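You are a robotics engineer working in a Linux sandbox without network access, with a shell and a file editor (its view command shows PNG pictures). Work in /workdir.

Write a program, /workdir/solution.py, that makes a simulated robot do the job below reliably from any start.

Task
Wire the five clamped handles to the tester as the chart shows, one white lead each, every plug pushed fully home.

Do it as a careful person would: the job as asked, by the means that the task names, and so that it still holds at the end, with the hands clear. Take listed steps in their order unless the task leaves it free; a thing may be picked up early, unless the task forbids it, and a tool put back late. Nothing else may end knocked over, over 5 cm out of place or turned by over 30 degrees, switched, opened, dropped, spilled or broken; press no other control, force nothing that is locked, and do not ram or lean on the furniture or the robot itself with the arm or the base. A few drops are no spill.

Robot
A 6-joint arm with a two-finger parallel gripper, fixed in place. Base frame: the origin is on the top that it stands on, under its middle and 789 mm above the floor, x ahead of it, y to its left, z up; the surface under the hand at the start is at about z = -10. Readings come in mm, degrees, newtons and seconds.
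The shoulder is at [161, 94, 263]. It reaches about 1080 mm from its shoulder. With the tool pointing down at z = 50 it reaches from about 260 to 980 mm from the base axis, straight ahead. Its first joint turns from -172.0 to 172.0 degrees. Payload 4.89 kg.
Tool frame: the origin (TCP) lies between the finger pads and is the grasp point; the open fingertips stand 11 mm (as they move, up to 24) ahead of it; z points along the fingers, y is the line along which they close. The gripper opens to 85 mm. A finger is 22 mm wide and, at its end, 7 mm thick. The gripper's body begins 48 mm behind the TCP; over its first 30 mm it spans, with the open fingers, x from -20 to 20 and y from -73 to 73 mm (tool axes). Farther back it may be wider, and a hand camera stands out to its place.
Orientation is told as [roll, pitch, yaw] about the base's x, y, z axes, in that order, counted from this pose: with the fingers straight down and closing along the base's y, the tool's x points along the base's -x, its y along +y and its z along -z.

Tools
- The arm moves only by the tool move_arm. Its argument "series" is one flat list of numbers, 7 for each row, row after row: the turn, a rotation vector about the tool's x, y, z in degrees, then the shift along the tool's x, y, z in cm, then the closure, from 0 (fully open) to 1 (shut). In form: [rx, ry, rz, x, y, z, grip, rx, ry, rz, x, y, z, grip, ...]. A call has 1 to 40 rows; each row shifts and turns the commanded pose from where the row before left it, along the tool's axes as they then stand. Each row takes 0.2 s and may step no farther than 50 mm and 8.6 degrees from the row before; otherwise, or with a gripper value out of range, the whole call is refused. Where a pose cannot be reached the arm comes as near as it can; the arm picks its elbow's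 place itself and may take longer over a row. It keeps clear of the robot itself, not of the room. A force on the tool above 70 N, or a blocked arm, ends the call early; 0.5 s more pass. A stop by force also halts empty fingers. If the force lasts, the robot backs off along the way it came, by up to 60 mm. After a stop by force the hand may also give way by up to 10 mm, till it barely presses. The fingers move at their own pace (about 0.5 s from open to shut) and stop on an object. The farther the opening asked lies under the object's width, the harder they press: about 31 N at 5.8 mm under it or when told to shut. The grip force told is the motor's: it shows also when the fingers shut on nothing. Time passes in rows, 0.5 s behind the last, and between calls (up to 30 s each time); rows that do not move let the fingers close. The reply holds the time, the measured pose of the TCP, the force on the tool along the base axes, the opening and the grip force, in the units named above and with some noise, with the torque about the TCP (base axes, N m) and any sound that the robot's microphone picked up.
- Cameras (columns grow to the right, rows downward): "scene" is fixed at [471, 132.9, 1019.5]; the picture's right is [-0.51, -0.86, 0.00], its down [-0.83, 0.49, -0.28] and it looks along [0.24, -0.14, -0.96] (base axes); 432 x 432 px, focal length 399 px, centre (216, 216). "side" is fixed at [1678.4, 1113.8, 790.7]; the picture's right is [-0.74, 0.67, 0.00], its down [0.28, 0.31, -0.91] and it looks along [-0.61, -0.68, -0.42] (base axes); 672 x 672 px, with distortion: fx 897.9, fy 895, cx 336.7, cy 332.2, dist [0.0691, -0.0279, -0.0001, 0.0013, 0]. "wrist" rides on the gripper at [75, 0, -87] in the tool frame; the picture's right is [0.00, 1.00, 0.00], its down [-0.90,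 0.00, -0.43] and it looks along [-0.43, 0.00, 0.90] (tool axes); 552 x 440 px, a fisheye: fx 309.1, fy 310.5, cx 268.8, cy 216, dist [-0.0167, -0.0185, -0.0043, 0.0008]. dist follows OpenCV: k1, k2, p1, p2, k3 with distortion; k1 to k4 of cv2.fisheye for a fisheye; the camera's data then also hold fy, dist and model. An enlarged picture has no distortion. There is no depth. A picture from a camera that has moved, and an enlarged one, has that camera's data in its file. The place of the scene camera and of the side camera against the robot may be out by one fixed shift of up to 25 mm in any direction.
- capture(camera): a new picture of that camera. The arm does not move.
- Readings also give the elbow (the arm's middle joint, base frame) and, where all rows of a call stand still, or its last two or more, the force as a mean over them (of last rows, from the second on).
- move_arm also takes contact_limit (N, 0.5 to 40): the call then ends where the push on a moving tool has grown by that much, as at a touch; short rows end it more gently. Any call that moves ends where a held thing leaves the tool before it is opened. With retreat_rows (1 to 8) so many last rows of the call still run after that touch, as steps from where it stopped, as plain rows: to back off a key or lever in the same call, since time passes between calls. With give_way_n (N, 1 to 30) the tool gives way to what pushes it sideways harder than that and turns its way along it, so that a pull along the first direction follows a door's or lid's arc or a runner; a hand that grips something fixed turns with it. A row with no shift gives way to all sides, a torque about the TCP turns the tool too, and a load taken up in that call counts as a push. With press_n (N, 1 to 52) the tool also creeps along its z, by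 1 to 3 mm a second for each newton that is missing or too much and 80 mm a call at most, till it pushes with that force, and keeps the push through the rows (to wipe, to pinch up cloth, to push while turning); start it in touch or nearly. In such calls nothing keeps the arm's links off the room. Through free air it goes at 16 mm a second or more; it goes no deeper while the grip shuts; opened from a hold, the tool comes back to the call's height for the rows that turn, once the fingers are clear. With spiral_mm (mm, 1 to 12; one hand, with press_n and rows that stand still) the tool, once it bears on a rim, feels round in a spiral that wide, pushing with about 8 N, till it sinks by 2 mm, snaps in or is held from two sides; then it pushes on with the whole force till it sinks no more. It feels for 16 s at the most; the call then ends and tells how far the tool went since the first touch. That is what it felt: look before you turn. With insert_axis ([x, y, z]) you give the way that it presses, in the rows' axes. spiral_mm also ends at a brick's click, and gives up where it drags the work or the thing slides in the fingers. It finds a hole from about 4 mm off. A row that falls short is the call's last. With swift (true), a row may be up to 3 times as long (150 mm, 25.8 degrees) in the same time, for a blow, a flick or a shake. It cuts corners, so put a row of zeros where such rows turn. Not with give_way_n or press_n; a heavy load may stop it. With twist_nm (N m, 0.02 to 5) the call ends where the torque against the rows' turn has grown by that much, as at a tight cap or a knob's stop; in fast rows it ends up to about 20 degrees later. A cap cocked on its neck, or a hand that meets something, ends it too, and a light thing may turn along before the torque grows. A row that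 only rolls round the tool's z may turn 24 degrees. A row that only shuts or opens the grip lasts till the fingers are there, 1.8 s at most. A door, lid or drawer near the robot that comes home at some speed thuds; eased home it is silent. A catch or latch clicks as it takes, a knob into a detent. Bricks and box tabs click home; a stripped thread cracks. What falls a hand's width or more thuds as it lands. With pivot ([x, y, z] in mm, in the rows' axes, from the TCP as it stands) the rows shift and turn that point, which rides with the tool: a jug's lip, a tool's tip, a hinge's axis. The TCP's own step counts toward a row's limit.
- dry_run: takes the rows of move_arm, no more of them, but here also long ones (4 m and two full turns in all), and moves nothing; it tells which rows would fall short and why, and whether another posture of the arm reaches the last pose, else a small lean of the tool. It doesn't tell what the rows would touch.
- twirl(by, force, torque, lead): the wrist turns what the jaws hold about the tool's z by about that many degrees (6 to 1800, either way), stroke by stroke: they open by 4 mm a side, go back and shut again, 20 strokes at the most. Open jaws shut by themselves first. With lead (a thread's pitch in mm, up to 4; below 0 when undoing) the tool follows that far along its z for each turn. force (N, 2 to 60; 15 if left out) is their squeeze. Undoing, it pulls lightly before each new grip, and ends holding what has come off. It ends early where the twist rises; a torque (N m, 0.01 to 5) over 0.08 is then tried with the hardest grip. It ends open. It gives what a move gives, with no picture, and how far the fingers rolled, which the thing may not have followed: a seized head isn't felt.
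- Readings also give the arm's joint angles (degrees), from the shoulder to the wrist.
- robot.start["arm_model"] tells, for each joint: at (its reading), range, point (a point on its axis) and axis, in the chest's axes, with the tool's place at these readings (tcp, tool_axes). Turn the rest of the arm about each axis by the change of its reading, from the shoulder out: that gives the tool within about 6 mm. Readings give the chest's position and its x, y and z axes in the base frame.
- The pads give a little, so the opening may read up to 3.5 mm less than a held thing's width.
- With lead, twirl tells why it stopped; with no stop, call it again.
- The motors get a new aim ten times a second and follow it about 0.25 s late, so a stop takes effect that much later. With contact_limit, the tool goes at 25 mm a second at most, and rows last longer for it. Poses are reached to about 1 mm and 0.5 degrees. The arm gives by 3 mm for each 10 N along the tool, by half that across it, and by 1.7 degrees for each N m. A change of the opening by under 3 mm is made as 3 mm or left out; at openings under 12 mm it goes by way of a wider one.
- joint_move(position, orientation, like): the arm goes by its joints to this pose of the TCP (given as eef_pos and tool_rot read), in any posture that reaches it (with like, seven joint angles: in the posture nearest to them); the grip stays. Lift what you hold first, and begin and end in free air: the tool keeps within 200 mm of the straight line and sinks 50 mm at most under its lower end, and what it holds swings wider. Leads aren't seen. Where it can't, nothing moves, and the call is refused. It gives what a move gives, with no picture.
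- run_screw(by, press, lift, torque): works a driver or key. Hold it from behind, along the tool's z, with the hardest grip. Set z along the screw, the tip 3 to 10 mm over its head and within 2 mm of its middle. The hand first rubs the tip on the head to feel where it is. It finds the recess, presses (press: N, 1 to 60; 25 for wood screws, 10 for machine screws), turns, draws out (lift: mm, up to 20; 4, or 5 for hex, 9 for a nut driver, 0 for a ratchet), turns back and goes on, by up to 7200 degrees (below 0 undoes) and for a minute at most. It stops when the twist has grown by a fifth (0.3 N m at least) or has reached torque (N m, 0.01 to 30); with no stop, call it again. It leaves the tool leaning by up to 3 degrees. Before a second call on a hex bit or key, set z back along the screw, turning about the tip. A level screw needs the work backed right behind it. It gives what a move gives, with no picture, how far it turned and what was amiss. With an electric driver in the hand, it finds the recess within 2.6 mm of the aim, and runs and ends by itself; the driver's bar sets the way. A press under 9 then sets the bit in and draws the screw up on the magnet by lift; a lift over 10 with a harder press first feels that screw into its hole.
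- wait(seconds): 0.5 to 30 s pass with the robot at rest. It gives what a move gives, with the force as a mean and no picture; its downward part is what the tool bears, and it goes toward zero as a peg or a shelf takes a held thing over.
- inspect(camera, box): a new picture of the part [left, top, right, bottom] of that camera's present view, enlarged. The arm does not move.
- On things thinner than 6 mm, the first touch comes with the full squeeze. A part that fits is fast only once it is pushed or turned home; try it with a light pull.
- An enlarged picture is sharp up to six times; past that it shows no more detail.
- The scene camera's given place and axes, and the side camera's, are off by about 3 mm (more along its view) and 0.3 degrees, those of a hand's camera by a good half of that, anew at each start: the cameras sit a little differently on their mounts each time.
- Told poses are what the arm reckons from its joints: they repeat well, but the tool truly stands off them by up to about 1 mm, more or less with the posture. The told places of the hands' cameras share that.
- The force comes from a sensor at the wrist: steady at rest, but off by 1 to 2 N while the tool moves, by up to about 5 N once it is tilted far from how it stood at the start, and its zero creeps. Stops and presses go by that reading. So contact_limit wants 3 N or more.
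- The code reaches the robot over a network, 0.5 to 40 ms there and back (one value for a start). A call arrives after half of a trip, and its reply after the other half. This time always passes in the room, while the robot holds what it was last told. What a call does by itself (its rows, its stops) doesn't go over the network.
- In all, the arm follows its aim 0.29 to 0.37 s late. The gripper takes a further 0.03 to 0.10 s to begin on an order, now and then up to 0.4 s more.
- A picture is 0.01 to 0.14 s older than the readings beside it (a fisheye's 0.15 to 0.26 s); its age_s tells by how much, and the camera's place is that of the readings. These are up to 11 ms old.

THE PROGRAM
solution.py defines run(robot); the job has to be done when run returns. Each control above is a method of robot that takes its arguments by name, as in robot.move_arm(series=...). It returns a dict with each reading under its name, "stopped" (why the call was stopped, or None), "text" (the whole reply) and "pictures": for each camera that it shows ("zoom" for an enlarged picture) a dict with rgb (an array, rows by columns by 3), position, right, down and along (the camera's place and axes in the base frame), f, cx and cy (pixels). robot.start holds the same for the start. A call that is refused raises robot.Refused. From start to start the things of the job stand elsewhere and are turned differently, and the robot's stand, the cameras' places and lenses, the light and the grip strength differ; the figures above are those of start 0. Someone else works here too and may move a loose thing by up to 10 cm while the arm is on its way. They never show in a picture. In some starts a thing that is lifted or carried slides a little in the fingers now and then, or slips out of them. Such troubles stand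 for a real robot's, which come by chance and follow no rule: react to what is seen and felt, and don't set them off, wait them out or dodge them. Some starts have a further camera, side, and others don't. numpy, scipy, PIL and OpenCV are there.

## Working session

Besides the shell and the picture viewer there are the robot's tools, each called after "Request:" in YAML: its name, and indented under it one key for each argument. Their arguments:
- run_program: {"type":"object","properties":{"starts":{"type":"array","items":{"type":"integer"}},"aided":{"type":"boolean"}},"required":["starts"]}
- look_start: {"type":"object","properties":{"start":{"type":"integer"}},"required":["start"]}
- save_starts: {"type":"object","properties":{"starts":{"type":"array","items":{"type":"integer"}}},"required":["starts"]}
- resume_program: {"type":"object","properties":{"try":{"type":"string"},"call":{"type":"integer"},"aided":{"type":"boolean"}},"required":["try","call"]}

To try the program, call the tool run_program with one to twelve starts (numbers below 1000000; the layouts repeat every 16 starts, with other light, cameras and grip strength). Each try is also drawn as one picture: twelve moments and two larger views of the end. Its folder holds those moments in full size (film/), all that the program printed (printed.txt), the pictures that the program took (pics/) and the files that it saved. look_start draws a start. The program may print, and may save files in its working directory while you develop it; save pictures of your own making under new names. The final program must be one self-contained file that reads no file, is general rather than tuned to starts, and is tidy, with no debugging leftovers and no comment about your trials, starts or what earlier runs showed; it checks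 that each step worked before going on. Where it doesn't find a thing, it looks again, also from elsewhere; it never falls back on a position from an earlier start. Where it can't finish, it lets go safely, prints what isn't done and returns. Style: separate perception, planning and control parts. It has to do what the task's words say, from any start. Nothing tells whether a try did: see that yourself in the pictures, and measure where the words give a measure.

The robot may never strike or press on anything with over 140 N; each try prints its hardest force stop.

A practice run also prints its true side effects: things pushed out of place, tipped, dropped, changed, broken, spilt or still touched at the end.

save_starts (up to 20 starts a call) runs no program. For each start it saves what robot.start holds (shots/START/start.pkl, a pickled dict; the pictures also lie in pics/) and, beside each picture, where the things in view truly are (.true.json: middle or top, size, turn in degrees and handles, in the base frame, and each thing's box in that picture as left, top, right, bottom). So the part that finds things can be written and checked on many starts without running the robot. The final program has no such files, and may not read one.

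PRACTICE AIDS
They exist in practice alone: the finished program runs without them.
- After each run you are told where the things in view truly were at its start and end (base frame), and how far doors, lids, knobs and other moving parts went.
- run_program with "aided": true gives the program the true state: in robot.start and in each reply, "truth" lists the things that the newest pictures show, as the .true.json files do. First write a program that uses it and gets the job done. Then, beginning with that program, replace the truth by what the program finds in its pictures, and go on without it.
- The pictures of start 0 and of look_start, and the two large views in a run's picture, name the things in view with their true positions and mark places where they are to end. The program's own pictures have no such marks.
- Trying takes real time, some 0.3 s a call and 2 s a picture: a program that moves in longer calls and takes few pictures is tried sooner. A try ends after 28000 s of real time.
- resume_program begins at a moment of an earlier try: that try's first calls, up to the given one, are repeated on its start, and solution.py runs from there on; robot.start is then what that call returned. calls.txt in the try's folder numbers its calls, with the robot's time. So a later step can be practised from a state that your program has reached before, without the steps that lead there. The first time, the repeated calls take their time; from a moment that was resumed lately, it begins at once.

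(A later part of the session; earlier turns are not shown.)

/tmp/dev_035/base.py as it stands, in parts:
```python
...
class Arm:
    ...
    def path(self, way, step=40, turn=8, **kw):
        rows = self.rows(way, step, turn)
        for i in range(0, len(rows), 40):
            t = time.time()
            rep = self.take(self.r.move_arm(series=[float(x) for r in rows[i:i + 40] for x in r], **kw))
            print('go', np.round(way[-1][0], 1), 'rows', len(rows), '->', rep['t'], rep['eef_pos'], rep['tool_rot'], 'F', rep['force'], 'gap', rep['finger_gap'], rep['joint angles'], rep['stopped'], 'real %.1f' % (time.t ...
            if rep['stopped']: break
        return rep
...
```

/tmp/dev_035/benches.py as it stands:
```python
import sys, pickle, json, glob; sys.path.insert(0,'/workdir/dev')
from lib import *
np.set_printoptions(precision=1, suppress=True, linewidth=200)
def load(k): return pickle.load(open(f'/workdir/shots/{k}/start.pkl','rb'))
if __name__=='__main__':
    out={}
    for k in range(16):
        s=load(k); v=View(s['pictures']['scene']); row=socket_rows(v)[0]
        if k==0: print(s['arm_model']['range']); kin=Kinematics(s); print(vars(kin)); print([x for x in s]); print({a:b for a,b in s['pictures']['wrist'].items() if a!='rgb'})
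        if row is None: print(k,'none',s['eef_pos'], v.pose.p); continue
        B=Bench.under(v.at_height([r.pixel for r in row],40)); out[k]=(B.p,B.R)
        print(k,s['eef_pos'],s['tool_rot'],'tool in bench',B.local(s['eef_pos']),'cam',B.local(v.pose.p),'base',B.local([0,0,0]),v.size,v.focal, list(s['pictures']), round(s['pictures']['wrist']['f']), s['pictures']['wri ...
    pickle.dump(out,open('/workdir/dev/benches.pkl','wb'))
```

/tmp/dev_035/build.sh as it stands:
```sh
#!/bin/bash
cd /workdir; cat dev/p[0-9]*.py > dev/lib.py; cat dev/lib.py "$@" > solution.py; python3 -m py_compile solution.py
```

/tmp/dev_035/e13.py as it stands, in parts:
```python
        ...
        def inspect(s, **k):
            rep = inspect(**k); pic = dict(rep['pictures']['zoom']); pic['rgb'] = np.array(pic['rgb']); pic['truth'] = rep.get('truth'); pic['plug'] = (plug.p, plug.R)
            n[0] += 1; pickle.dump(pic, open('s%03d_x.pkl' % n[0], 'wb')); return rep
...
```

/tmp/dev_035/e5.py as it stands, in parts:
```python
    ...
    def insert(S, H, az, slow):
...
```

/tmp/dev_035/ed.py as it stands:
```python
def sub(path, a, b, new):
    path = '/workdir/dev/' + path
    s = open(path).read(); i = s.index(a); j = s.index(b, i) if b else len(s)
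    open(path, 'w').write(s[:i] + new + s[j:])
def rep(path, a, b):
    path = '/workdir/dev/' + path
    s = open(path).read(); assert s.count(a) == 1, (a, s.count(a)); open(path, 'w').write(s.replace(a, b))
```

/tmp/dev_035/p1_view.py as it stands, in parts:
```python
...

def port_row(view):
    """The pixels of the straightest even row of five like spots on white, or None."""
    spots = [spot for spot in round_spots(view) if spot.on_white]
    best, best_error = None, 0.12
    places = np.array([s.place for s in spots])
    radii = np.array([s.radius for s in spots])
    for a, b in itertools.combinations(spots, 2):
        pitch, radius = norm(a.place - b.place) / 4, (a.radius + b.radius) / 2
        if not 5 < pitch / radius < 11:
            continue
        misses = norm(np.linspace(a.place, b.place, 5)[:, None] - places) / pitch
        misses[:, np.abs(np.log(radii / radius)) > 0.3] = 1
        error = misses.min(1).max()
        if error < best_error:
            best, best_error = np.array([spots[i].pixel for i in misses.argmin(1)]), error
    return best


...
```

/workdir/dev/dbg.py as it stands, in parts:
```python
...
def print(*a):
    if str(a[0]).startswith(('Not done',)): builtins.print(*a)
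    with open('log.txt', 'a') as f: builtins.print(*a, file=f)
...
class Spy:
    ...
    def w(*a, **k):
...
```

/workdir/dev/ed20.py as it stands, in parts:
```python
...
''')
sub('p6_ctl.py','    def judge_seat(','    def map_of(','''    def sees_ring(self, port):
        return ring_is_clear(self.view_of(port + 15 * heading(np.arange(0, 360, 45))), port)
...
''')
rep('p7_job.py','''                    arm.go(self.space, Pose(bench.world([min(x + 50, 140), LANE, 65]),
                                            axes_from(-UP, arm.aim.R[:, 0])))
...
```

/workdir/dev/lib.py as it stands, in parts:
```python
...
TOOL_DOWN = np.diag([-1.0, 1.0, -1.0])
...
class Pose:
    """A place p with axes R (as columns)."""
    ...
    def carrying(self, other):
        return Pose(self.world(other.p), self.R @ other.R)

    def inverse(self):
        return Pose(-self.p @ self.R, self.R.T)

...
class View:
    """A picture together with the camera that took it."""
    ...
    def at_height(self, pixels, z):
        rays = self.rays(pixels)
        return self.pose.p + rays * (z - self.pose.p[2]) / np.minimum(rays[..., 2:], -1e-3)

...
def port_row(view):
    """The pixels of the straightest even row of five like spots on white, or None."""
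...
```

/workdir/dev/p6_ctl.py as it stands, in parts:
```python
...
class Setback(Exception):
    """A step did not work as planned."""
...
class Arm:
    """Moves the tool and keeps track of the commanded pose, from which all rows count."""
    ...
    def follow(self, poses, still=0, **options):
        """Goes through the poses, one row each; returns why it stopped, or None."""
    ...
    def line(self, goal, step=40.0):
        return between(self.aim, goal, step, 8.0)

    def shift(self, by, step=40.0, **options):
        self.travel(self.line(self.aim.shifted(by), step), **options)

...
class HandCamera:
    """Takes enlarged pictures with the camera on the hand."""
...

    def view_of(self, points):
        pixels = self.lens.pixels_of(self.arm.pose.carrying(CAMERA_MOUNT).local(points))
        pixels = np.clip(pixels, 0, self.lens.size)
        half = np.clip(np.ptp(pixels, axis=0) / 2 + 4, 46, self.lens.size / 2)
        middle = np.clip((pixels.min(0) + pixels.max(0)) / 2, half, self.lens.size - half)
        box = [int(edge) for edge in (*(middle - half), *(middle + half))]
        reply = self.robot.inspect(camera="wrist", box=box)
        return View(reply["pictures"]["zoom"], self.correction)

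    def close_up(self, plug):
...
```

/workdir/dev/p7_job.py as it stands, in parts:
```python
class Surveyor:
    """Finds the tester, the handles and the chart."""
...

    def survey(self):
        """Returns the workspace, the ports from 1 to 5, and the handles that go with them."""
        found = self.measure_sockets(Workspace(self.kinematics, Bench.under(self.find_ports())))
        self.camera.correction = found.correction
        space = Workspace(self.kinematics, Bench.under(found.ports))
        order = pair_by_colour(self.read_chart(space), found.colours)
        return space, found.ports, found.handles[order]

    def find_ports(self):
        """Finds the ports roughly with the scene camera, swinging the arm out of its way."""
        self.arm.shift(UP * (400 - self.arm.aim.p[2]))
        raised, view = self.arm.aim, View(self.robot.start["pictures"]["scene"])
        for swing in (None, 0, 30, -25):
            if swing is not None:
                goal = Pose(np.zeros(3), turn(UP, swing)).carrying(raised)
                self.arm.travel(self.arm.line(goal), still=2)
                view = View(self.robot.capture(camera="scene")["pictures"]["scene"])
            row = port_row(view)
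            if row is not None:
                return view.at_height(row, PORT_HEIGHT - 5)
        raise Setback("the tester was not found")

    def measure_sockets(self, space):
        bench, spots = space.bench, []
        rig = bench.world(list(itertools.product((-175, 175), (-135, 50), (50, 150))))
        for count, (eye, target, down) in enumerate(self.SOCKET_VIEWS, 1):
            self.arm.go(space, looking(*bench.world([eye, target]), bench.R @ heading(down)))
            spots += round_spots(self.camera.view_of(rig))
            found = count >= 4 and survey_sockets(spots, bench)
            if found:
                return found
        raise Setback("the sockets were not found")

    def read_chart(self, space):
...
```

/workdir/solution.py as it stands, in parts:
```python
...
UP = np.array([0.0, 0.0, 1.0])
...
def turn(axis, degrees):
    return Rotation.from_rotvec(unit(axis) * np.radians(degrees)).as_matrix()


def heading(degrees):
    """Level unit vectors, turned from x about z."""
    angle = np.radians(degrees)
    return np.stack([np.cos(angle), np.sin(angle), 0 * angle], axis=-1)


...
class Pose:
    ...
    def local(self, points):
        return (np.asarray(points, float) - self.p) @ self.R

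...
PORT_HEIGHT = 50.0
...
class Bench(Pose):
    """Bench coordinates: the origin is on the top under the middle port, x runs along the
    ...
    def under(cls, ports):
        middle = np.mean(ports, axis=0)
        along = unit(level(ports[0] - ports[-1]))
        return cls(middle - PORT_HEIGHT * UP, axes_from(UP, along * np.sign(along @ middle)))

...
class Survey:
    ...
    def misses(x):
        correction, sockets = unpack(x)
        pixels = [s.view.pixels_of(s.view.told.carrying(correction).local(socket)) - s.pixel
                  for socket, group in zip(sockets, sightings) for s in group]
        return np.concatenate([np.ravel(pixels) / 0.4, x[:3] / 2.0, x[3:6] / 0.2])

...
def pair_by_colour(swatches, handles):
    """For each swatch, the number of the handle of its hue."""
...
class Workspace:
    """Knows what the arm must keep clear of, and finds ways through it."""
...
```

Request:
save_starts:
  starts: [7301,7302,7303,7304,7305,7306,7307,7308,7309,7310,7311,7312,7313,7314,7315,7316,7317,7318,7319,7320]

```text
shots/7301: start.pkl, pics/000_scene.true.json, pics/000_wrist.true.json, pics/000_side.true.json
shots/7302: start.pkl, pics/000_scene.true.json, pics/000_wrist.true.json, pics/000_side.true.json
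shots/7303: start.pkl, pics/000_scene.true.json, pics/000_wrist.true.json, pics/000_side.true.json
shots/7304: start.pkl, pics/000_scene.true.json, pics/000_wrist.true.json, pics/000_side.true.json
shots/7305: start.pkl, pics/000_scene.true.json, pics/000_wrist.true.json, pics/000_side.true.json
shots/7306: start.pkl, pics/000_scene.true.json, pics/000_wrist.true.json, pics/000_side.true.json
shots/7307: start.pkl, pics/000_scene.true.json, pics/000_wrist.true.json, pics/000_side.true.json
shots/7308: start.pkl, pics/000_scene.true.json, pics/000_wrist.true.json, pics/000_side.true.json
shots/7309: start.pkl, pics/000_scene.true.json, pics/000_wrist.true.json, pics/000_side.true.json
shots/7310: start.pkl, pics/000_scene.true.json, pics/000_wrist.true.json, pics/000_side.true.json
shots/7311: start.pkl, pics/000_scene.true.json, pics/000_wrist.true.json, pics/000_side.true.json
shots/7312: start.pkl, pics/000_scene.true.json, pics/000_wrist.true.json, pics/000_side.true.json
shots/7313: start.pkl, pics/000_scene.true.json, pics/000_wrist.true.json, pics/000_side.true.json
shots/7314: start.pkl, pics/000_scene.true.json, pics/000_wrist.true.json, pics/000_side.true.json
shots/7315: start.pkl, pics/000_scene.true.json, pics/000_wrist.true.json, pics/000_side.true.json
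shots/7316: start.pkl, pics/000_scene.true.json, pics/000_wrist.true.json, pics/000_side.true.json
shots/7317: start.pkl, pics/000_scene.true.json, pics/000_wrist.true.json, pics/000_side.true.json
shots/7318: start.pkl, pics/000_scene.true.json, pics/000_wrist.true.json, pics/000_side.true.json
shots/7319: start.pkl, pics/000_scene.true.json, pics/000_wrist.true.json, pics/000_side.true.json
shots/7320: start.pkl, pics/000_scene.true.json, pics/000_wrist.true.json, pics/000_side.true.json
```

```bash
cd /workdir; sed -n '1,/^def round_spots/p' dev/p1_view.py
```

```text
# ======================================================================================
# Perception
# ======================================================================================

class View:
    """A picture together with the camera that took it."""

    def __init__(self, picture, correction=ORIGIN):
        self.rgb = np.ascontiguousarray(picture["rgb"], dtype=np.uint8)
        axes = np.column_stack([picture["right"], picture["down"], picture["along"]])
        self.told = Pose(np.array(picture["position"], float),
                         Rotation.from_matrix(axes).as_matrix())
        self.pose = self.told.carrying(correction)
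        self.focal = np.array([picture["f"], picture.get("fy", picture["f"])], float)
        self.centre = np.array([picture["cx"], picture["cy"]], float) - 0.5
        self.fisheye = picture["dist"] if picture.get("model") == "fisheye" else None
        self.size = np.array(self.rgb.shape[1::-1])

    def pixels_of(self, local):
        """Pixels of points given in the camera's axes."""
        if self.fisheye is None:
            scale = 1 / np.maximum(local[..., 2], 1e-3)
        else:
            radius = np.maximum(norm(local[..., :2]), 1e-9)
            theta = np.minimum(np.arctan2(radius, local[..., 2]), 1.4)
            bend = sum(k * theta ** (2 * i + 2) for i, k in enumerate(self.fisheye))
            scale = theta * (1 + bend) / radius
        return self.centre + self.focal * local[..., :2] * scale[..., None]

    def project(self, points):
        return self.pixels_of(self.pose.local(points))

    def shows(self, points, margin=0):
        pixels = self.project(points)
        return np.all((pixels >= margin) & (pixels <= self.size - 1 - margin), axis=-1)

    def rays(self, pixels):
        """Directions through pixels of a picture without distortion."""
        flat = (np.asarray(pixels, float) - self.centre) / self.focal
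        return unit(np.concatenate([flat, np.ones_like(flat[..., :1])], -1) @ self.pose.R.T)

    def at_height(self, pixels, z):
        rays = self.rays(pixels)
        return self.pose.p + rays * (z - self.pose.p[2]) / np.minimum(rays[..., 2:], -1e-3)

    def colours(self, points):
        """The picture's colours at a two-dimensional array of points."""
        pixels = np.clip(self.project(points), -9, 9999).astype(np.float32)
        return cv2.remap(self.rgb, pixels[..., 0], pixels[..., 1], cv2.INTER_LINEAR)


def saturation(rgb):
    rgb = np.asarray(rgb, float)
    return 1 - rgb.min(-1) / np.maximum(rgb.max(-1), 1)


# ---- sockets -------------------------------------------------------------------------

class Spot:
    """A dark, level, round spot; place and radius are those at 100 mm under the camera."""

    def __init__(self, view, place, radius):
        self.view, self.place, self.radius = view, place, radius
        self.pixel, self.ray = view.project(place), unit(place - view.pose.p)
        ring = place + 1.75 * radius * heading(np.arange(0, 360, 15))
        self.surround = np.median(view.colours(ring[None])[0], axis=0)
        self.on_white = saturation(self.surround) < 0.25 and self.surround.min() > 100
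        self.on_colour = saturation(self.surround) > 0.12 and self.surround.max() > 80


def round_spots(view):
```

```bash
cd /workdir && cat > /tmp/s1.py <<'E'
import sys; sys.path.insert(0,'/workdir/dev')
from data import *
S={}
for f in glob.glob('/workdir/shots/*/start.pkl'): S[int(f.split('/')[-2])]=f
for f in glob.glob('/workdir/runs/*/start.pkl'):
    st=pickle.load(open(f,'rb'))
    if 'scene' in st['pictures'] and st['t']==0: S.setdefault(int(f.split('start')[1][:-1]),f)
if __name__=='__main__':
  rows=[]
  for n,f in sorted(S.items()):
    st=pickle.load(open(f,'rb')); p=st['pictures']['scene']; v=View(p); r=port_row(v); w=st['pictures']['wrist']
    T=Pose(np.array(st['eef_pos']), Rotation.from_euler('xyz',st['tool_rot'],degrees=True).as_matrix()@TOOL_DOWN); m=T.inverse().carrying(View(w).pose)
    mid=None if r is None else v.at_height(r,45).mean(0)
    rows.append((n,n%16,v.pose.p,v.pose.R[2,2],p['f'],p.get('model'),p['rgb'].shape[:2],mid,w['f'],w.get('model'),w['rgb'].shape[:2],m.p,m.R[:,2],T.p,st['tool_rot'],'side' in st['pictures']))
  print(len(rows)); np.set_printoptions(precision=2,suppress=True,linewidth=200)
  for r in rows:
    if r[7] is None or r[3]>-0.8: print(r[:8])
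  print(set((r[5],r[6],r[9],r[10],r[15]) for r in rows))
  for i,name in ((2,'scene'),(3,'down'),(4,'f'),(8,'wf'),(11,'mount'),(12,'maxis'),(13,'eef'),(14,'rot')): print(name,np.percentile([r[i] for r in rows],[0,5,50,95,100],axis=0).T.round(2).tolist())
  for L in range(16):
    R=[r for r in rows if r[1]==L and r[7] is not None]; M=np.array([r[7] for r in R]); print(L,len(R),np.median(M,0)[:2].round(),np.ptp(M,axis=0)[:2].round(),'eef',np.median([r[13] for r in R],0).round(),np.ptp([r[13] for r in R],axis=0).round(),'cam',np.median([r[2] for r in R],0).round(),np.ptp([r[2] for r in R],axis=0).round())
E
python3 /tmp/s1.py
```

```text
150
(1, 1, array([ 741.6, -101.2, 1331.1]), np.float64(-0.9340968830820955), 502.2, None, (432, 432), None)
(59, 11, array([ 221.9, -639.5,  683.3]), np.float64(-0.9050887587467125), 166.6, None, (432, 432), None)
(68, 4, array([ 695.3,  146.4, 1057.7]), np.float64(-0.988701502246616), 337.3, None, (432, 432), None)
(109, 13, array([228.2, 478.2, 538.2]), np.float64(-0.3540928841858978), 189.6, None, (432, 432), None)
{(None, (432, 432), 'fisheye', (440, 552), True)}
scene [[215.8, 330.1, 684.7, 925.08, 1050.2], [-847.6, -639.41, -134.0, 470.35, 594.4], [538.2, 990.3, 1041.4, 1349.42, 1399.8]]
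down [-1.0, -1.0, -0.96, -0.92, -0.35]
f [166.6, 331.58, 383.75, 555.36, 593.5]
wf [309.1, 309.1, 309.1, 309.1, 309.1]
mount [[75.1, 75.1, 75.4, 75.6, 75.75], [0.27, 0.4, 0.65, 0.93, 1.05], [-88.0, -87.86, -87.6, -87.4, -87.1]]
maxis [[-0.43, -0.43, -0.43, -0.43, -0.43], [-0.0, -0.0, -0.0, 0.0, 0.0], [0.9, 0.9, 0.9, 0.9, 0.9]]
eef [[-24.0, 76.74, 443.2, 602.32, 641.6], [-609.6, -540.09, -223.35, 258.87, 428.4], [242.3, 254.49, 302.35, 348.31, 355.4]]
rot [[-0.2, -0.1, 0.0, 0.1, 0.2], [-0.2, -0.1, 0.0, 0.1, 0.1], [-0.4, -0.1, 0.0, 0.1, 0.2]]
0 9 [666. -13.] [37. 34.] eef [ 548. -206.  312.] [158. 655. 104.] cam [ 718.  224. 1004.] [449. 428.  84.]
1 9 [ 433. -497.] [36. 32.] eef [ 499. -226.  310.] [619. 415. 104.] cam [ 658. -429. 1062.] [494. 398.  90.]
2 9 [667.   6.] [32. 25.] eef [521. 103. 307.] [164. 653.  57.] cam [ 785.  304. 1015.] [296. 738. 342.]
3 11 [ 478. -476.] [28. 31.] eef [ 360. -359.  308.] [608. 510. 106.] cam [ 686. -290. 1046.] [765. 480. 334.]
4 8 [680. -41.] [30. 18.] eef [ 416. -322.  293.] [181. 740.  87.] cam [ 738.   47. 1066.] [251. 624.  82.]
5 10 [673. -98.] [18. 39.] eef [442.  64. 278.] [309. 621. 106.] cam [ 816.  236. 1031.] [398. 736. 366.]
6 9 [ 435. -484.] [27. 32.] eef [ 272. -544.  295.] [559. 364.  59.] cam [ 436. -444. 1030.] [392. 469.  86.]
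7 10 [657.  56.] [19. 36.] eef [479.  56. 300.] [201. 649.  87.] cam [ 746.  401. 1056.] [508. 665. 373.]
8 10 [ 403. -519.] [34. 24.] eef [ 297. -451.  306.] [552. 362.  73.] cam [ 568. -507. 1060.] [543. 627. 417.]
9 11 [669.  60.] [34. 39.] eef [512.  99. 299.] [271. 657. 100.] cam [ 685.  398. 1050.] [357. 714. 318.]
10 10 [642. -90.] [34. 24.] eef [542.   3. 316.] [242. 703.  64.] cam [ 759.  102. 1047.] [542. 736. 376.]
11 9 [ 469. -443.] [28. 23.] eef [ 345. -330.  280.] [543. 406.  91.] cam [ 548. -527. 1058.] [641. 542. 332.]
12 8 [ 457. -462.] [34. 31.] eef [ 383. -307.  288.] [545. 434.  76.] cam [ 665. -259. 1015.] [466. 487. 386.]
13 8 [ 641. -131.] [39. 31.] eef [520.  28. 313.] [184. 471.  95.] cam [ 721.   26. 1046.] [421. 498.  58.]
14 8 [ 410. -492.] [24. 25.] eef [ 297. -413.  303.] [381. 196.  76.] cam [ 646. -368. 1032.] [231. 398. 390.]
15 7 [ 642. -137.] [14. 37.] eef [ 436. -215.  331.] [314. 687.  85.] cam [ 727.   33. 1060.] [425. 522. 277.]
```

```bash
cd /workdir && cat > dev/ed21.py <<'E'
from ed import *
sub('p7_job.py','    def survey(self):','    def measure_sockets(','''    def survey(self):
        """Returns the workspace, the ports from 1 to 5, and the handles that go with them."""
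        found = self.find_sockets()
        self.camera.correction = found.correction
        space = Workspace(self.kinematics, Bench.under(found.ports))
        order = pair_by_colour(self.read_chart(space), found.colours)
        return space, found.ports, found.handles[order]

    def find_sockets(self):
        """Measures the sockets from close by wherever an overview shows a row of ports."""
        for view in self.overviews():
            ports = port_row(view, PORT_HEIGHT - 5)
            if ports is not None:
                with contextlib.suppress(Setback):
                    return self.measure_sockets(Workspace(self.kinematics, Bench.under(ports)))
        raise Setback("the tester was not found")

    def overviews(self):
        """Yields the scene camera's view, then the hand camera's as it looks round."""
        arm = self.arm
        arm.shift(UP * (400 - arm.aim.p[2]), still=2)
        raised = arm.aim
        yield View(self.robot.start["pictures"]["scene"])
        for rise, yaw in itertools.product((20, 120), (0, -60, 60)):
            arm.follow(arm.line(Pose(raised.p + rise * UP, turn(UP, yaw) @ raised.R)), still=2)
            yield from self.camera.quarters()

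''')
rep('p6_ctl.py','''        box = [int(edge) for edge in (*(middle - half), *(middle + half))]
        reply = self.robot.inspect(camera="wrist", box=box)
        return View(reply["pictures"]["zoom"], self.correction)
''','''        return self.enlarge(middle - half, middle + half)

    def quarters(self):
        """Four overlapping views of all that is in sight."""
        return [self.enlarge(corner * self.lens.size, (corner + 0.7) * self.lens.size)
                for corner in 0.3 * np.array([(0, 0), (1, 0), (0, 1), (1, 1)])]
''')
rep('p6_ctl.py','''    def view_of(self, points):''','''    def enlarge(self, first, last):
        """The view of what lies between two corner pixels."""
        reply = self.robot.inspect(camera="wrist", box=[int(edge) for edge in (*first, *last)])
        return View(reply["pictures"]["zoom"], self.correction)

    def view_of(self, points):''')
rep('p1_view.py','''def port_row(view):
    """The pixels of the straightest even row of five like spots on white, or None."""''','''def port_row(view, height):
    """The places, at this height, of the straightest even row of five like spots on white that
    are as far apart as ports; None if there is none."""''')
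rep('p1_view.py','''        if not 5 < pitch / radius < 11:''','''        if not (5 < pitch / radius < 11 and 48 < pitch * (view.pose.p[2] - height) / 100 < 75):''')
rep('p1_view.py','''            best, best_error = np.array([spots[i].pixel for i in misses.argmin(1)]), error
''','''            pixels = [spots[i].pixel for i in misses.argmin(1)]
            best, best_error = view.at_height(pixels, height), error
''')
E
cd dev && python3 ed21.py && cd .. && dev/build.sh && awk 'length>100' solution.py; cat > /tmp/s2.py <<'E'
import sys; sys.path.insert(0,'/tmp')
from s1 import *
R=[];mids={}
for n,f in sorted(S.items()):
    st=pickle.load(open(f,'rb')); r=port_row(View(st['pictures']['scene']),45)
    if r is None: print('none',n)
    else: mids.setdefault(n%16,[]).append(r.mean(0)); 
    R.append((n,np.array(st['eef_pos'])))
D=[(n,(np.median(mids[n%16],0)-e)[:2]) for n,e in R]
for a in range(0,360,30): n,d=max(D,key=lambda x:x[1]@heading(a)[:2]); print(a,n,d.round())
E
python3 /tmp/s2.py; cat > dev/x5.py <<'E'

_pr = port_row
def port_row(view, h):
    r = _pr(view, h); PR.append('.' if r is None else 'Y')
    return None if len(PR) == 1 else r
PR = []
def run(robot):
    spy = Spy(robot); arm = Arm(spy); s = Surveyor(spy, arm, HandCamera(spy, arm))
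    space, ports, handles = s.survey()
    builtins.print(''.join(PR), space.bench.local(handles)[:, 0].round(), ports[2])
E
dev/build.sh dev/dbg.py dev/x5.py
```

```text
none 1
none 59
none 68
none 109
0 99 [462.  88.]
30 20 [334. 333.]
60 202 [304. 361.]
90 215 [130. 392.]
120 215 [130. 392.]
150 215 [130. 392.]
180 113 [-204. -440.]
210 113 [-204. -440.]
240 113 [-204. -440.]
270 113 [-204. -440.]
300 2 [ 242. -423.]
330 36 [ 349. -335.]
```

Request:
run_program:
  starts: [109,59,99,20,202,215,113,2,36,68,1]
  aided: true

```text
start 109: the program ran to its end; ended at 22 s after 21 calls; force stops 0; side effects: none; picture: runs/048_start109/film.png
truly, at the start (base frame, mm): white lead middle [1038.0, -185.0, -2.0]; white plug middle [1057.0, -61.0, 0.0], turned 171.0 degrees; white plug middle [1026.0, -106.0, 1.0], turned -172.0 degrees; white lead middle [986.0, -191.0, -1.0]; white plug middle [1002.0, -78.0, 1.0], turned 180.0 degrees; white plug middle [911.0, -108.0, 0.0], turned -135.0 degrees; white lead middle [869.0, -125.0, -3.0]; white plug middle [866.0, -11.0, 0.0], turned -179.0 degrees; white plug middle [820.0, -37.0, 0.0], turned -146.0 degrees; white lead middle [464.0, -97.0, 4.0]; white plug middle [518.0, 18.0, 0.0], turned -168.0 degrees; white plug middle [451.0, -32.0, 0.0], turned 146.0 degrees; white lead middle [401.0, -110.0, -3.0]; white plug middle [395.0, 6.0, 0.0], turned -177.0 degrees; white plug middle [359.0, -23.0, 0.0], turned -150.0 degrees; finished handle number eleven minus button middle [161.0, -401.0, 28.0], slid to -0.0 (shut 0.0, open 1.0)
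truly, at the end (base frame, mm): white lead middle [1038.0, -185.0, -2.0]; white plug middle [1057.0, -61.0, 0.0], turned 171.0 degrees; white plug middle [1026.0, -106.0, 1.0], turned -172.0 degrees; white lead middle [986.0, -191.0, -1.0]; white plug middle [1002.0, -78.0, 1.0], turned 180.0 degrees; white plug middle [911.0, -108.0, 0.0], turned -135.0 degrees; white lead middle [869.0, -125.0, -3.0]; white plug middle [866.0, -11.0, 0.0], turned -179.0 degrees; white plug middle [820.0, -37.0, 0.0], turned -146.0 degrees; white lead middle [464.0, -97.0, 4.0]; white plug middle [518.0, 18.0, 0.0], turned -168.0 degrees; white plug middle [451.0, -32.0, 0.0], turned 146.0 degrees; white lead middle [401.0, -110.0, -3.0]; white plug middle [395.0, 6.0, 0.0], turned -177.0 degrees; white plug middle [359.0, -23.0, 0.0], turned -150.0 degrees
truly, parts that move: finished handle number eleven minus button slides from 0 (shut) to 1 (open) mm: -0 at the start, -0 to -0 on the way, -0 at the end
......Y [  60.  -61.  120. -121.   -0.] [ 649.7 -123.    43.4]

start 59: the program ran to its end; ended at 32 s after 36 calls; force stops 0; side effects: none; picture: runs/048_start59/film.png
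truly, at the start (base frame, mm): white lead middle [758.0, -653.0, -4.0]; white plug middle [858.0, -641.0, -1.0], turned 115.0 degrees; white plug middle [835.0, -556.0, -1.0], turned 125.0 degrees; white lead middle [677.0, -627.0, -4.0]; white plug middle [739.0, -603.0, -1.0], turned 137.0 degrees; white plug middle [777.0, -530.0, -1.0], turned 122.0 degrees; white lead middle [634.0, -605.0, -3.0]; white plug middle [685.0, -558.0, -1.0], turned 143.0 degrees; white plug middle [731.0, -513.0, -1.0], turned 121.0 degrees; white lead middle [314.0, -291.0, -4.0]; white plug middle [362.0, -181.0, -1.0], turned 139.0 degrees; white plug middle [381.0, -248.0, -1.0], turned 173.0 degrees; white lead middle [183.0, -347.0, -4.0]; white plug middle [276.0, -275.0, -1.0], turned 129.0 degrees; white plug middle [212.0, -251.0, -1.0], turned 162.0 degrees; finished handle number eleven minus button middle [-84.0, -413.0, 24.0], slid to -0.0 (shut 0.0, open 1.0)
truly, at the end (base frame, mm): white lead middle [758.0, -653.0, -4.0]; white plug middle [858.0, -641.0, -1.0], turned 115.0 degrees; white plug middle [835.0, -556.0, -1.0], turned 125.0 degrees; white lead middle [677.0, -627.0, -4.0]; white plug middle [739.0, -603.0, -1.0], turned 137.0 degrees; white plug middle [777.0, -530.0, -1.0], turned 122.0 degrees; white lead middle [634.0, -605.0, -3.0]; white plug middle [685.0, -558.0, -1.0], turned 143.0 degrees; white plug middle [731.0, -513.0, -1.0], turned 121.0 degrees; white lead middle [314.0, -291.0, -4.0]; white plug middle [362.0, -181.0, -1.0], turned 139.0 degrees; white plug middle [381.0, -248.0, -1.0], turned 173.0 degrees; white lead middle [183.0, -347.0, -4.0]; white plug middle [276.0, -275.0, -1.0], turned 129.0 degrees; white plug middle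 [212.0, -251.0, -1.0], turned 162.0 degrees
truly, parts that move: finished handle number eleven minus button slides from 0 (shut) to 1 (open) mm: -0 at the start, -0 to -0 on the way, -0 at the end
..................Y [  60.  -60.  120. -120.    0.] [ 475.8 -444.4   42.9]

start 99: the program ran to its end; ended at 31 s after 36 calls; force stops 0; side effects: none; picture: runs/048_start99/film.png
truly, at the start (base frame, mm): white lead middle [694.0, -779.0, -1.0]; white plug middle [782.0, -725.0, 2.0], turned 104.0 degrees; white plug middle [759.0, -697.0, 2.0], turned 145.0 degrees; white lead middle [647.0, -723.0, -1.0]; white plug middle [698.0, -638.0, 2.0], turned 157.0 degrees; white plug middle [692.0, -620.0, 2.0], turned 148.0 degrees; white lead middle [650.0, -567.0, 2.0]; white plug middle [740.0, -514.0, 5.0], turned 82.0 degrees; white plug middle [691.0, -513.0, 2.0], turned 66.0 degrees; white lead middle [265.0, -415.0, 2.0]; white plug middle [338.0, -323.0, 2.0], turned 177.0 degrees; white plug middle [268.0, -315.0, 2.0], turned 171.0 degrees; white lead middle [271.0, -274.0, -1.0]; white plug middle [308.0, -185.0, 2.0], turned 180.0 degrees; white plug middle [298.0, -163.0, 2.0], turned 164.0 degrees; finished handle number eleven minus button middle [-91.0, -420.0, 30.0], slid to -0.0 (shut 0.0, open 1.0)
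truly, at the end (base frame, mm): white lead middle [694.0, -779.0, -1.0]; white plug middle [782.0, -725.0, 2.0], turned 104.0 degrees; white plug middle [759.0, -697.0, 2.0], turned 145.0 degrees; white lead middle [647.0, -723.0, -1.0]; white plug middle [698.0, -638.0, 2.0], turned 157.0 degrees; white plug middle [692.0, -620.0, 2.0], turned 148.0 degrees; white lead middle [650.0, -567.0, 2.0]; white plug middle [740.0, -514.0, 5.0], turned 82.0 degrees; white plug middle [691.0, -513.0, 2.0], turned 66.0 degrees; white lead middle [265.0, -415.0, 2.0]; white plug middle [338.0, -323.0, 2.0], turned 177.0 degrees; white plug middle [268.0, -315.0, 2.0], turned 171.0 degrees; white lead middle [271.0, -274.0, -1.0]; white plug middle [308.0, -185.0, 2.0], turned 180.0 degrees; white plug middle [298.0, -163.0, 2.0], turned 164.0 degrees
truly, parts that move: finished handle number eleven minus button slides from 0 (shut) to 1 (open) mm: -0 at the start, -0 to -0 on the way, -0 at the end
Y.................Y [  60.  -60.  120. -120.   -0.] [ 468.1 -472.6   46.4]

start 20: the program ran to its end; ended at 22 s after 21 calls; force stops 0; side effects: none; picture: runs/048_start20/film.png
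truly, at the start (base frame, mm): white lead middle [1044.0, -82.0, 3.0]; white plug middle [1075.0, 23.0, 6.0], turned 172.0 degrees; white plug middle [1036.0, 24.0, 6.0], turned 174.0 degrees; white lead middle [1002.0, -67.0, 3.0]; white plug middle [994.0, 40.0, 6.0], turned -170.0 degrees; white plug middle [956.0, 30.0, 6.0], turned -164.0 degrees; white lead middle [853.0, -45.0, 2.0]; white plug middle [868.0, 41.0, 6.0], turned 152.0 degrees; white plug middle [867.0, 62.0, 6.0], turned 134.0 degrees; white lead middle [416.0, -65.0, 2.0]; white plug middle [457.0, -5.0, 6.0], turned -134.0 degrees; white plug middle [407.0, 59.0, 6.0], turned -173.0 degrees; white lead middle [351.0, -205.0, 2.0]; white plug middle [431.0, -145.0, 6.0], turned 107.0 degrees; white plug middle [331.0, -85.0, 6.0], turned -180.0 degrees; finished handle number eleven minus button middle [228.0, -397.0, 35.0], slid to -0.0 (shut 0.0, open 1.0)
truly, at the end (base frame, mm): white lead middle [1044.0, -82.0, 3.0]; white plug middle [1075.0, 23.0, 6.0], turned 172.0 degrees; white plug middle [1036.0, 24.0, 6.0], turned 174.0 degrees; white lead middle [1002.0, -67.0, 3.0]; white plug middle [994.0, 40.0, 6.0], turned -170.0 degrees; white plug middle [956.0, 30.0, 6.0], turned -164.0 degrees; white lead middle [853.0, -45.0, 2.0]; white plug middle [868.0, 41.0, 6.0], turned 152.0 degrees; white plug middle [867.0, 62.0, 6.0], turned 134.0 degrees; white lead middle [416.0, -65.0, 2.0]; white plug middle [457.0, -5.0, 6.0], turned -134.0 degrees; white plug middle [407.0, 59.0, 6.0], turned -173.0 degrees; white lead middle [351.0, -205.0, 2.0]; white plug middle [431.0, -145.0, 6.0], turned 107.0 degrees; white plug middle [331.0, -85.0, 6.0], turned -180.0 degrees
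truly, parts that move: finished handle number eleven minus button slides from 0 (shut) to 1 (open) mm: -0 at the start, -0 to -0 on the way, -0 at the end
Y.....Y [  60.  -61.  121. -121.   -0.] [667.9 -47.3  50. ]

start 202: the program ran to its end; ended at 32 s after 36 calls; force stops 0; side effects: none; picture: runs/048_start202/film.png
truly, at the start (base frame, mm): white lead middle [933.0, -138.0, -1.0]; white plug middle [943.0, -26.0, 3.0], turned -170.0 degrees; white plug middle [907.0, -47.0, 3.0], turned 171.0 degrees; white lead middle [996.0, -73.0, -1.0]; white plug middle [1029.0, 23.0, 3.0], turned 143.0 degrees; white plug middle [979.0, 36.0, 3.0], turned 171.0 degrees; white lead middle [844.0, -67.0, -1.0]; white plug middle [880.0, 37.0, 3.0], turned 176.0 degrees; white plug middle [761.0, 27.0, 3.0], turned -158.0 degrees; white lead middle [466.0, -52.0, 1.0]; white plug middle [439.0, 31.0, 3.0], turned -119.0 degrees; white plug middle [462.0, 38.0, 3.0], turned -141.0 degrees; white lead middle [244.0, -75.0, -1.0]; white plug middle [342.0, -28.0, 3.0], turned 125.0 degrees; white plug middle [317.0, 4.0, 3.0], turned 133.0 degrees; finished handle number eleven minus button middle [171.0, -385.0, 31.0], slid to -0.0 (shut 0.0, open 1.0)
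truly, at the end (base frame, mm): white lead middle [933.0, -138.0, -1.0]; white plug middle [943.0, -26.0, 3.0], turned -170.0 degrees; white plug middle [907.0, -47.0, 3.0], turned 171.0 degrees; white lead middle [996.0, -73.0, -1.0]; white plug middle [1029.0, 23.0, 3.0], turned 143.0 degrees; white plug middle [979.0, 36.0, 3.0], turned 171.0 degrees; white lead middle [844.0, -67.0, -1.0]; white plug middle [880.0, 37.0, 3.0], turned 176.0 degrees; white plug middle [761.0, 27.0, 3.0], turned -158.0 degrees; white lead middle [466.0, -52.0, 1.0]; white plug middle [439.0, 31.0, 3.0], turned -119.0 degrees; white plug middle [462.0, 38.0, 3.0], turned -141.0 degrees; white lead middle [244.0, -75.0, -1.0]; white plug middle [342.0, -28.0, 3.0], turned 125.0 degrees; white plug middle [317.0, 4.0, 3.0], turned 133.0 degrees
truly, parts that move: finished handle number eleven minus button slides from 0 (shut) to 1 (open) mm: -0 at the start, -0 to -0 on the way, -0 at the end
Y.................Y [  60.  -60.  120. -120.   -0.] [644.9 -83.6  46.5]

start 215: the program ran to its end; ended at 35 s after 36 calls; force stops 0; side effects: none; picture: runs/048_start215/film.png
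truly, at the start (base frame, mm): white lead middle [1063.0, -6.0, -6.0]; white plug middle [1061.0, 98.0, -3.0], turned -157.0 degrees; white plug middle [1042.0, 85.0, -4.0], turned -168.0 degrees; white lead middle [970.0, 78.0, -7.0]; white plug middle [1031.0, 176.0, -4.0], turned 168.0 degrees; white plug middle [981.0, 177.0, -4.0], turned 157.0 degrees; white lead middle [941.0, 104.0, -4.0]; white plug middle [888.0, 200.0, -4.0], turned -129.0 degrees; white plug middle [835.0, 147.0, -4.0], turned -127.0 degrees; white lead middle [373.0, -9.0, -7.0]; white plug middle [450.0, 67.0, -4.0], turned 145.0 degrees; white plug middle [417.0, 90.0, -4.0], turned 147.0 degrees; white lead middle [443.0, 92.0, -1.0]; white plug middle [399.0, 195.0, -4.0], turned 168.0 degrees; white plug middle [381.0, 142.0, -4.0], turned -111.0 degrees; wire tool rest middle [481.0, -573.0, 15.0], turned 4.0 degrees
truly, at the end (base frame, mm): white lead middle [1063.0, -6.0, -6.0]; white plug middle [1061.0, 98.0, -3.0], turned -157.0 degrees; white plug middle [1042.0, 85.0, -4.0], turned -168.0 degrees; white lead middle [970.0, 78.0, -7.0]; white plug middle [1031.0, 176.0, -4.0], turned 168.0 degrees; white plug middle [981.0, 177.0, -4.0], turned 157.0 degrees; white lead middle [941.0, 104.0, -4.0]; white plug middle [888.0, 200.0, -4.0], turned -129.0 degrees; white plug middle [835.0, 147.0, -4.0], turned -127.0 degrees; white lead middle [373.0, -9.0, -7.0]; white plug middle [450.0, 67.0, -4.0], turned 145.0 degrees; white plug middle [417.0, 90.0, -4.0], turned 147.0 degrees; white lead middle [443.0, 92.0, -1.0]; white plug middle [399.0, 195.0, -4.0], turned 168.0 degrees; white plug middle [381.0, 142.0, -4.0], turned -111.0 degrees
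Y.................Y [  60.  -60.  120. -120.    0.] [665.4  58.4  40.4]

start 113: the program ran to its end; ended at 21 s after 16 calls; force stops 0; side effects: none; picture: runs/048_start113/film.png
truly, at the start (base frame, mm): white lead middle [682.0, -787.0, -3.0]; white plug middle [772.0, -755.0, 0.0], turned 139.0 degrees; white plug middle [762.0, -701.0, 0.0], turned 142.0 degrees; white lead middle [633.0, -685.0, -2.0]; white plug middle [741.0, -640.0, 0.0], turned 99.0 degrees; white plug middle [693.0, -612.0, 0.0], turned 124.0 degrees; white lead middle [569.0, -685.0, -1.0]; white plug middle [624.0, -632.0, 1.0], turned 116.0 degrees; white plug middle [657.0, -610.0, 0.0], turned 111.0 degrees; white lead middle [236.0, -373.0, -3.0]; white plug middle [323.0, -315.0, 0.0], turned 111.0 degrees; white plug middle [287.0, -303.0, 0.0], turned 148.0 degrees; white lead middle [107.0, -369.0, -4.0]; white plug middle [182.0, -323.0, 0.0], turned 147.0 degrees; white plug middle [174.0, -266.0, 0.0], turned 119.0 degrees
truly, at the end (base frame, mm): white lead middle [682.0, -787.0, -3.0]; white plug middle [772.0, -755.0, 0.0], turned 139.0 degrees; white plug middle [762.0, -701.0, 0.0], turned 142.0 degrees; white lead middle [633.0, -685.0, -2.0]; white plug middle [741.0, -640.0, 0.0], turned 99.0 degrees; white plug middle [693.0, -612.0, 0.0], turned 124.0 degrees; white lead middle [569.0, -685.0, -1.0]; white plug middle [624.0, -632.0, 1.0], turned 116.0 degrees; white plug middle [657.0, -610.0, 0.0], turned 111.0 degrees; white lead middle [236.0, -373.0, -3.0]; white plug middle [323.0, -315.0, 0.0], turned 111.0 degrees; white plug middle [287.0, -303.0, 0.0], turned 148.0 degrees; white lead middle [107.0, -369.0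, -4.0]; white plug middle [182.0, -323.0, 0.0], turned 147.0 degrees; white plug middle [174.0, -266.0, 0.0], turned 119.0 degrees
YY [  60.  -60.  120. -120.    0.] [ 423.3 -502.9   43.9]

start 2: the program ran to its end; ended at 19 s after 16 calls; force stops 0; side effects: none; picture: runs/048_start2/film.png
truly, at the start (base frame, mm): white lead middle [1006.0, -97.0, 3.0]; white plug middle [1019.0, -13.0, 6.0], turned -150.0 degrees; white plug middle [1042.0, 10.0, 3.0], turned 157.0 degrees; white lead middle [978.0, -71.0, -1.0]; white plug middle [970.0, 57.0, 3.0], turned 159.0 degrees; white plug middle [979.0, -16.0, 3.0], turned 136.0 degrees; white lead middle [890.0, -40.0, 0.0]; white plug middle [892.0, 71.0, 3.0], turned -179.0 degrees; white plug middle [859.0, 43.0, 3.0], turned 145.0 degrees; white lead middle [443.0, -66.0, 16.0]; white plug middle [487.0, 19.0, 3.0], turned -171.0 degrees; white plug middle [369.0, -17.0, 3.0], turned -153.0 degrees; white lead middle [410.0, 42.0, -1.0]; white plug middle [408.0, 133.0, 3.0], turned -163.0 degrees; white plug middle [348.0, 150.0, 3.0], turned -146.0 degrees
truly, at the end (base frame, mm): white lead middle [1006.0, -97.0, 3.0]; white plug middle [1019.0, -13.0, 6.0], turned -150.0 degrees; white plug middle [1042.0, 10.0, 3.0], turned 157.0 degrees; white lead middle [978.0, -71.0, -1.0]; white plug middle [970.0, 57.0, 3.0], turned 159.0 degrees; white plug middle [979.0, -16.0, 3.0], turned 136.0 degrees; white lead middle [890.0, -40.0, 0.0]; white plug middle [892.0, 71.0, 3.0], turned -179.0 degrees; white plug middle [859.0, 43.0, 3.0], turned 145.0 degrees; white lead middle [443.0, -66.0, 16.0]; white plug middle [487.0, 19.0, 3.0], turned -171.0 degrees; white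 plug middle [369.0, -17.0, 3.0], turned -153.0 degrees; white lead middle [410.0, 42.0, -1.0]; white plug middle [408.0, 133.0, 3.0], turned -163.0 degrees; white plug middle [348.0, 150.0, 3.0], turned -146.0 degrees
YY [  60.  -60.  120. -119.    0.] [674.    3.3  46.5]

start 36: the program ran to its end; ended at 22 s after 21 calls; force stops 0; side effects: none; picture: runs/048_start36/film.png
truly, at the start (base frame, mm): white lead middle [1044.0, -83.0, 3.0]; white plug middle [1075.0, 22.0, 6.0], turned 172.0 degrees; white plug middle [1036.0, 23.0, 6.0], turned 174.0 degrees; white lead middle [1002.0, -68.0, 3.0]; white plug middle [994.0, 40.0, 6.0], turned -170.0 degrees; white plug middle [956.0, 30.0, 6.0], turned -164.0 degrees; white lead middle [853.0, -45.0, 2.0]; white plug middle [868.0, 43.0, 6.0], turned 153.0 degrees; white plug middle [868.0, 64.0, 6.0], turned 136.0 degrees; white lead middle [416.0, -65.0, 2.0]; white plug middle [458.0, -3.0, 6.0], turned -137.0 degrees; white plug middle [407.0, 59.0, 6.0], turned -174.0 degrees; white lead middle [351.0, -206.0, 2.0]; white plug middle [431.0, -144.0, 6.0], turned 107.0 degrees; white plug middle [331.0, -85.0, 6.0], turned -180.0 degrees
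truly, at the end (base frame, mm): white lead middle [1044.0, -83.0, 3.0]; white plug middle [1075.0, 22.0, 6.0], turned 172.0 degrees; white plug middle [1036.0, 23.0, 6.0], turned 174.0 degrees; white lead middle [1002.0, -68.0, 3.0]; white plug middle [994.0, 40.0, 6.0], turned -170.0 degrees; white plug middle [956.0, 30.0, 6.0], turned -164.0 degrees; white lead middle [853.0, -45.0, 2.0]; white plug middle [868.0, 43.0, 6.0], turned 153.0 degrees; white plug middle [868.0, 64.0, 6.0], turned 136.0 degrees; white lead middle [416.0, -65.0, 2.0]; white plug middle [458.0, -3.0, 6.0], turned -137.0 degrees; white plug middle [407.0, 59.0, 6.0], turned -174.0 degrees; white lead middle [351.0, -206.0, 2.0]; white plug middle [431.0, -144.0, 6.0], turned 107.0 degrees; white plug middle [331.0, -85.0, 6.0], turned -180.0 degrees
Y......Y [  60.  -60.  120. -120.   -0.] [668.4 -48.5  49.4]

start 68: the program ran to its end; ended at 17 s after 16 calls; force stops 0; side effects: none; picture: runs/048_start68/film.png
truly, at the start (base frame, mm): white lead middle [1044.0, -83.0, 3.0]; white plug middle [1075.0, 22.0, 6.0], turned 172.0 degrees; white plug middle [1036.0, 23.0, 6.0], turned 174.0 degrees; white lead middle [1002.0, -68.0, 3.0]; white plug middle [994.0, 40.0, 6.0], turned -170.0 degrees; white plug middle [956.0, 30.0, 6.0], turned -164.0 degrees; white lead middle [853.0, -45.0, 2.0]; white plug middle [867.0, 41.0, 6.0], turned 152.0 degrees; white plug middle [867.0, 62.0, 6.0], turned 135.0 degrees; white lead middle [416.0, -65.0, 2.0]; white plug middle [457.0, -6.0, 6.0], turned -133.0 degrees; white plug middle [407.0, 59.0, 6.0], turned -173.0 degrees; white lead middle [351.0, -206.0, 2.0]; white plug middle [430.0, -146.0, 6.0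], turned 105.0 degrees; white plug middle [331.0, -85.0, 6.0], turned -180.0 degrees
truly, at the end (base frame, mm): white lead middle [1044.0, -83.0, 3.0]; white plug middle [1075.0, 22.0, 6.0], turned 172.0 degrees; white plug middle [1036.0, 23.0, 6.0], turned 174.0 degrees; white lead middle [1002.0, -68.0, 3.0]; white plug middle [994.0, 40.0, 6.0], turned -170.0 degrees; white plug middle [956.0, 30.0, 6.0], turned -164.0 degrees; white lead middle [853.0, -45.0, 2.0]; white plug middle [867.0, 41.0, 6.0], turned 152.0 degrees; white plug middle [867.0, 62.0, 6.0], turned 135.0 degrees; white lead middle [416.0, -65.0, 2.0]; white plug middle [457.0, -6.0, 6.0], turned -133.0 degrees; white plug middle [407.0, 59.0, 6.0], turned -173.0 degrees; white lead middle [351.0, -206.0, 2.0]; white plug middle [430.0, -146.0, 6.0], turned 105.0 degrees; white plug middle [331.0, -85.0, 6.0], turned -180.0 degrees
.Y [  60.  -60.  120. -120.    0.] [668.3 -48.2  49.8]

start 1: the program ran to its end; ended at 20 s after 18 calls; force stops 0; side effects: none; picture: runs/048_start1/film.png
truly, at the start (base frame, mm): white lead middle [682.0, -787.0, -3.0]; white plug middle [772.0, -756.0, 0.0], turned 140.0 degrees; white plug middle [762.0, -701.0, 0.0], turned 142.0 degrees; white lead middle [633.0, -685.0, -2.0]; white plug middle [741.0, -640.0, 0.0], turned 99.0 degrees; white plug middle [693.0, -612.0, 0.0], turned 124.0 degrees; white lead middle [568.0, -685.0, -1.0]; white plug middle [622.0, -632.0, 0.0], turned 117.0 degrees; white plug middle [657.0, -609.0, 1.0], turned 110.0 degrees; white lead middle [235.0, -373.0, -3.0]; white plug middle [323.0, -316.0, 0.0], turned 109.0 degrees; white plug middle [287.0, -303.0, 0.0], turned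 147.0 degrees; white lead middle [107.0, -369.0, -4.0]; white plug middle [182.0, -323.0, 0.0], turned 147.0 degrees; white plug middle [174.0, -266.0, 0.0], turned 119.0 degrees
truly, at the end (base frame, mm): white lead middle [682.0, -787.0, -3.0]; white plug middle [772.0, -756.0, 0.0], turned 140.0 degrees; white plug middle [762.0, -701.0, 0.0], turned 142.0 degrees; white lead middle [633.0, -685.0, -2.0]; white plug middle [741.0, -640.0, 0.0], turned 99.0 degrees; white plug middle [693.0, -612.0, 0.0], turned 124.0 degrees; white lead middle [568.0, -685.0, -1.0]; white plug middle [622.0, -632.0, 0.0], turned 117.0 degrees; white plug middle [657.0, -609.0, 1.0], turned 110.0 degrees; white lead middle [235.0, -373.0, -3.0]; white plug middle [323.0, -316.0, 0.0], turned 109.0 degrees; white plug middle [287.0, -303.0, 0.0], turned 147.0 degrees; white lead middle [107.0, -369.0, -4.0]; white plug middle [182.0, -323.0, 0.0], turned 147.0 degrees; white plug middle [174.0, -266.0, 0.0], turned 119.0 degrees
.Y [  59.  -59.  119. -119.    0.] [ 423.7 -503.    44.7]
```

```bash
cd /workdir && sed -i 's/itertools.product((20, 120), (0, -60, 60))/itertools.product((20, 120, 220), (0, -60, 60))/' dev/p7_job.py; for d in runs/044_*; do echo "$d: notclear $(grep -c 'ring_is_clear.*False' $d/log.txt) lays $(grep -c look_for_tail $d/log.txt)/$(grep -c '<lay_out' $d/log.txt) unseen $(grep -c UNSEEN $d/log.txt) $(grep 'Trying again' $d/log.txt | cut -c14-75 | tr '\n' '|') $(grep -c 'leant' $d/log.txt) $(grep -c thud $d/log.txt)"; done
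```

```text
runs/044_start105: notclear 0 lays 13/10 unseen 0  the fingers came down on something.| a cord lies under the plug.| 0 0
runs/044_start106: notclear 0 lays 12/8 unseen 0  the fingers came down on something.| 0 0
runs/044_start107: notclear 0 lays 10/9 unseen 0  0 0
runs/044_start108: notclear 0 lays 10/8 unseen 0  0 0
runs/044_start109: notclear 0 lays 0/0 unseen 0  0 0
runs/044_start110: notclear 0 lays 11/8 unseen 2  0 0
runs/044_start111: notclear 0 lays 10/8 unseen 0  0 0
runs/044_start112: notclear 0 lays 9/9 unseen 0  0 0
runs/044_start113: notclear 0 lays 11/10 unseen 0  the arm stopped: stopped in row 14: the force on the tool cha| the fingers did not close on the lead alone.| 0 0
runs/044_start73: notclear 0 lays 12/9 unseen 0  0 0
runs/044_start78: notclear 0 lays 10/8 unseen 1  0 0
runs/044_start99: notclear 0 lays 10/7 unseen 0  0 0
```

```bash
cd /workdir && grep -h "gap_over_port" runs/044_*/log.txt | awk '{print $3}' | sort -n | tail -8 | tr '\n' ' '; grep -E "gap_over|SETB" runs/044_start105/log.txt | cut -c1-100; grep -E "SETB" runs/044_start113/log.txt | cut -c1-100
```

```text
0.78 0.80 0.83 0.91 0.92 1.00 1.16 1.96  <gap_over_port @71 0.28  
 <gap_over_port @160 0.09  
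 <gap_over_port @264 0.16  
 <gap_over_port @371 0.18  
    !!SETBACK close_on @429 the fingers came down on something
 <gap_over_port @487 1.96  
 <gap_over_port @530 0.59  
  !!SETBACK lay_out @191 the arm stopped: stopped in row 14: the force on the tool changed by as muc
    !!SETBACK close_on @229 the fingers did not close on the lead alone
```

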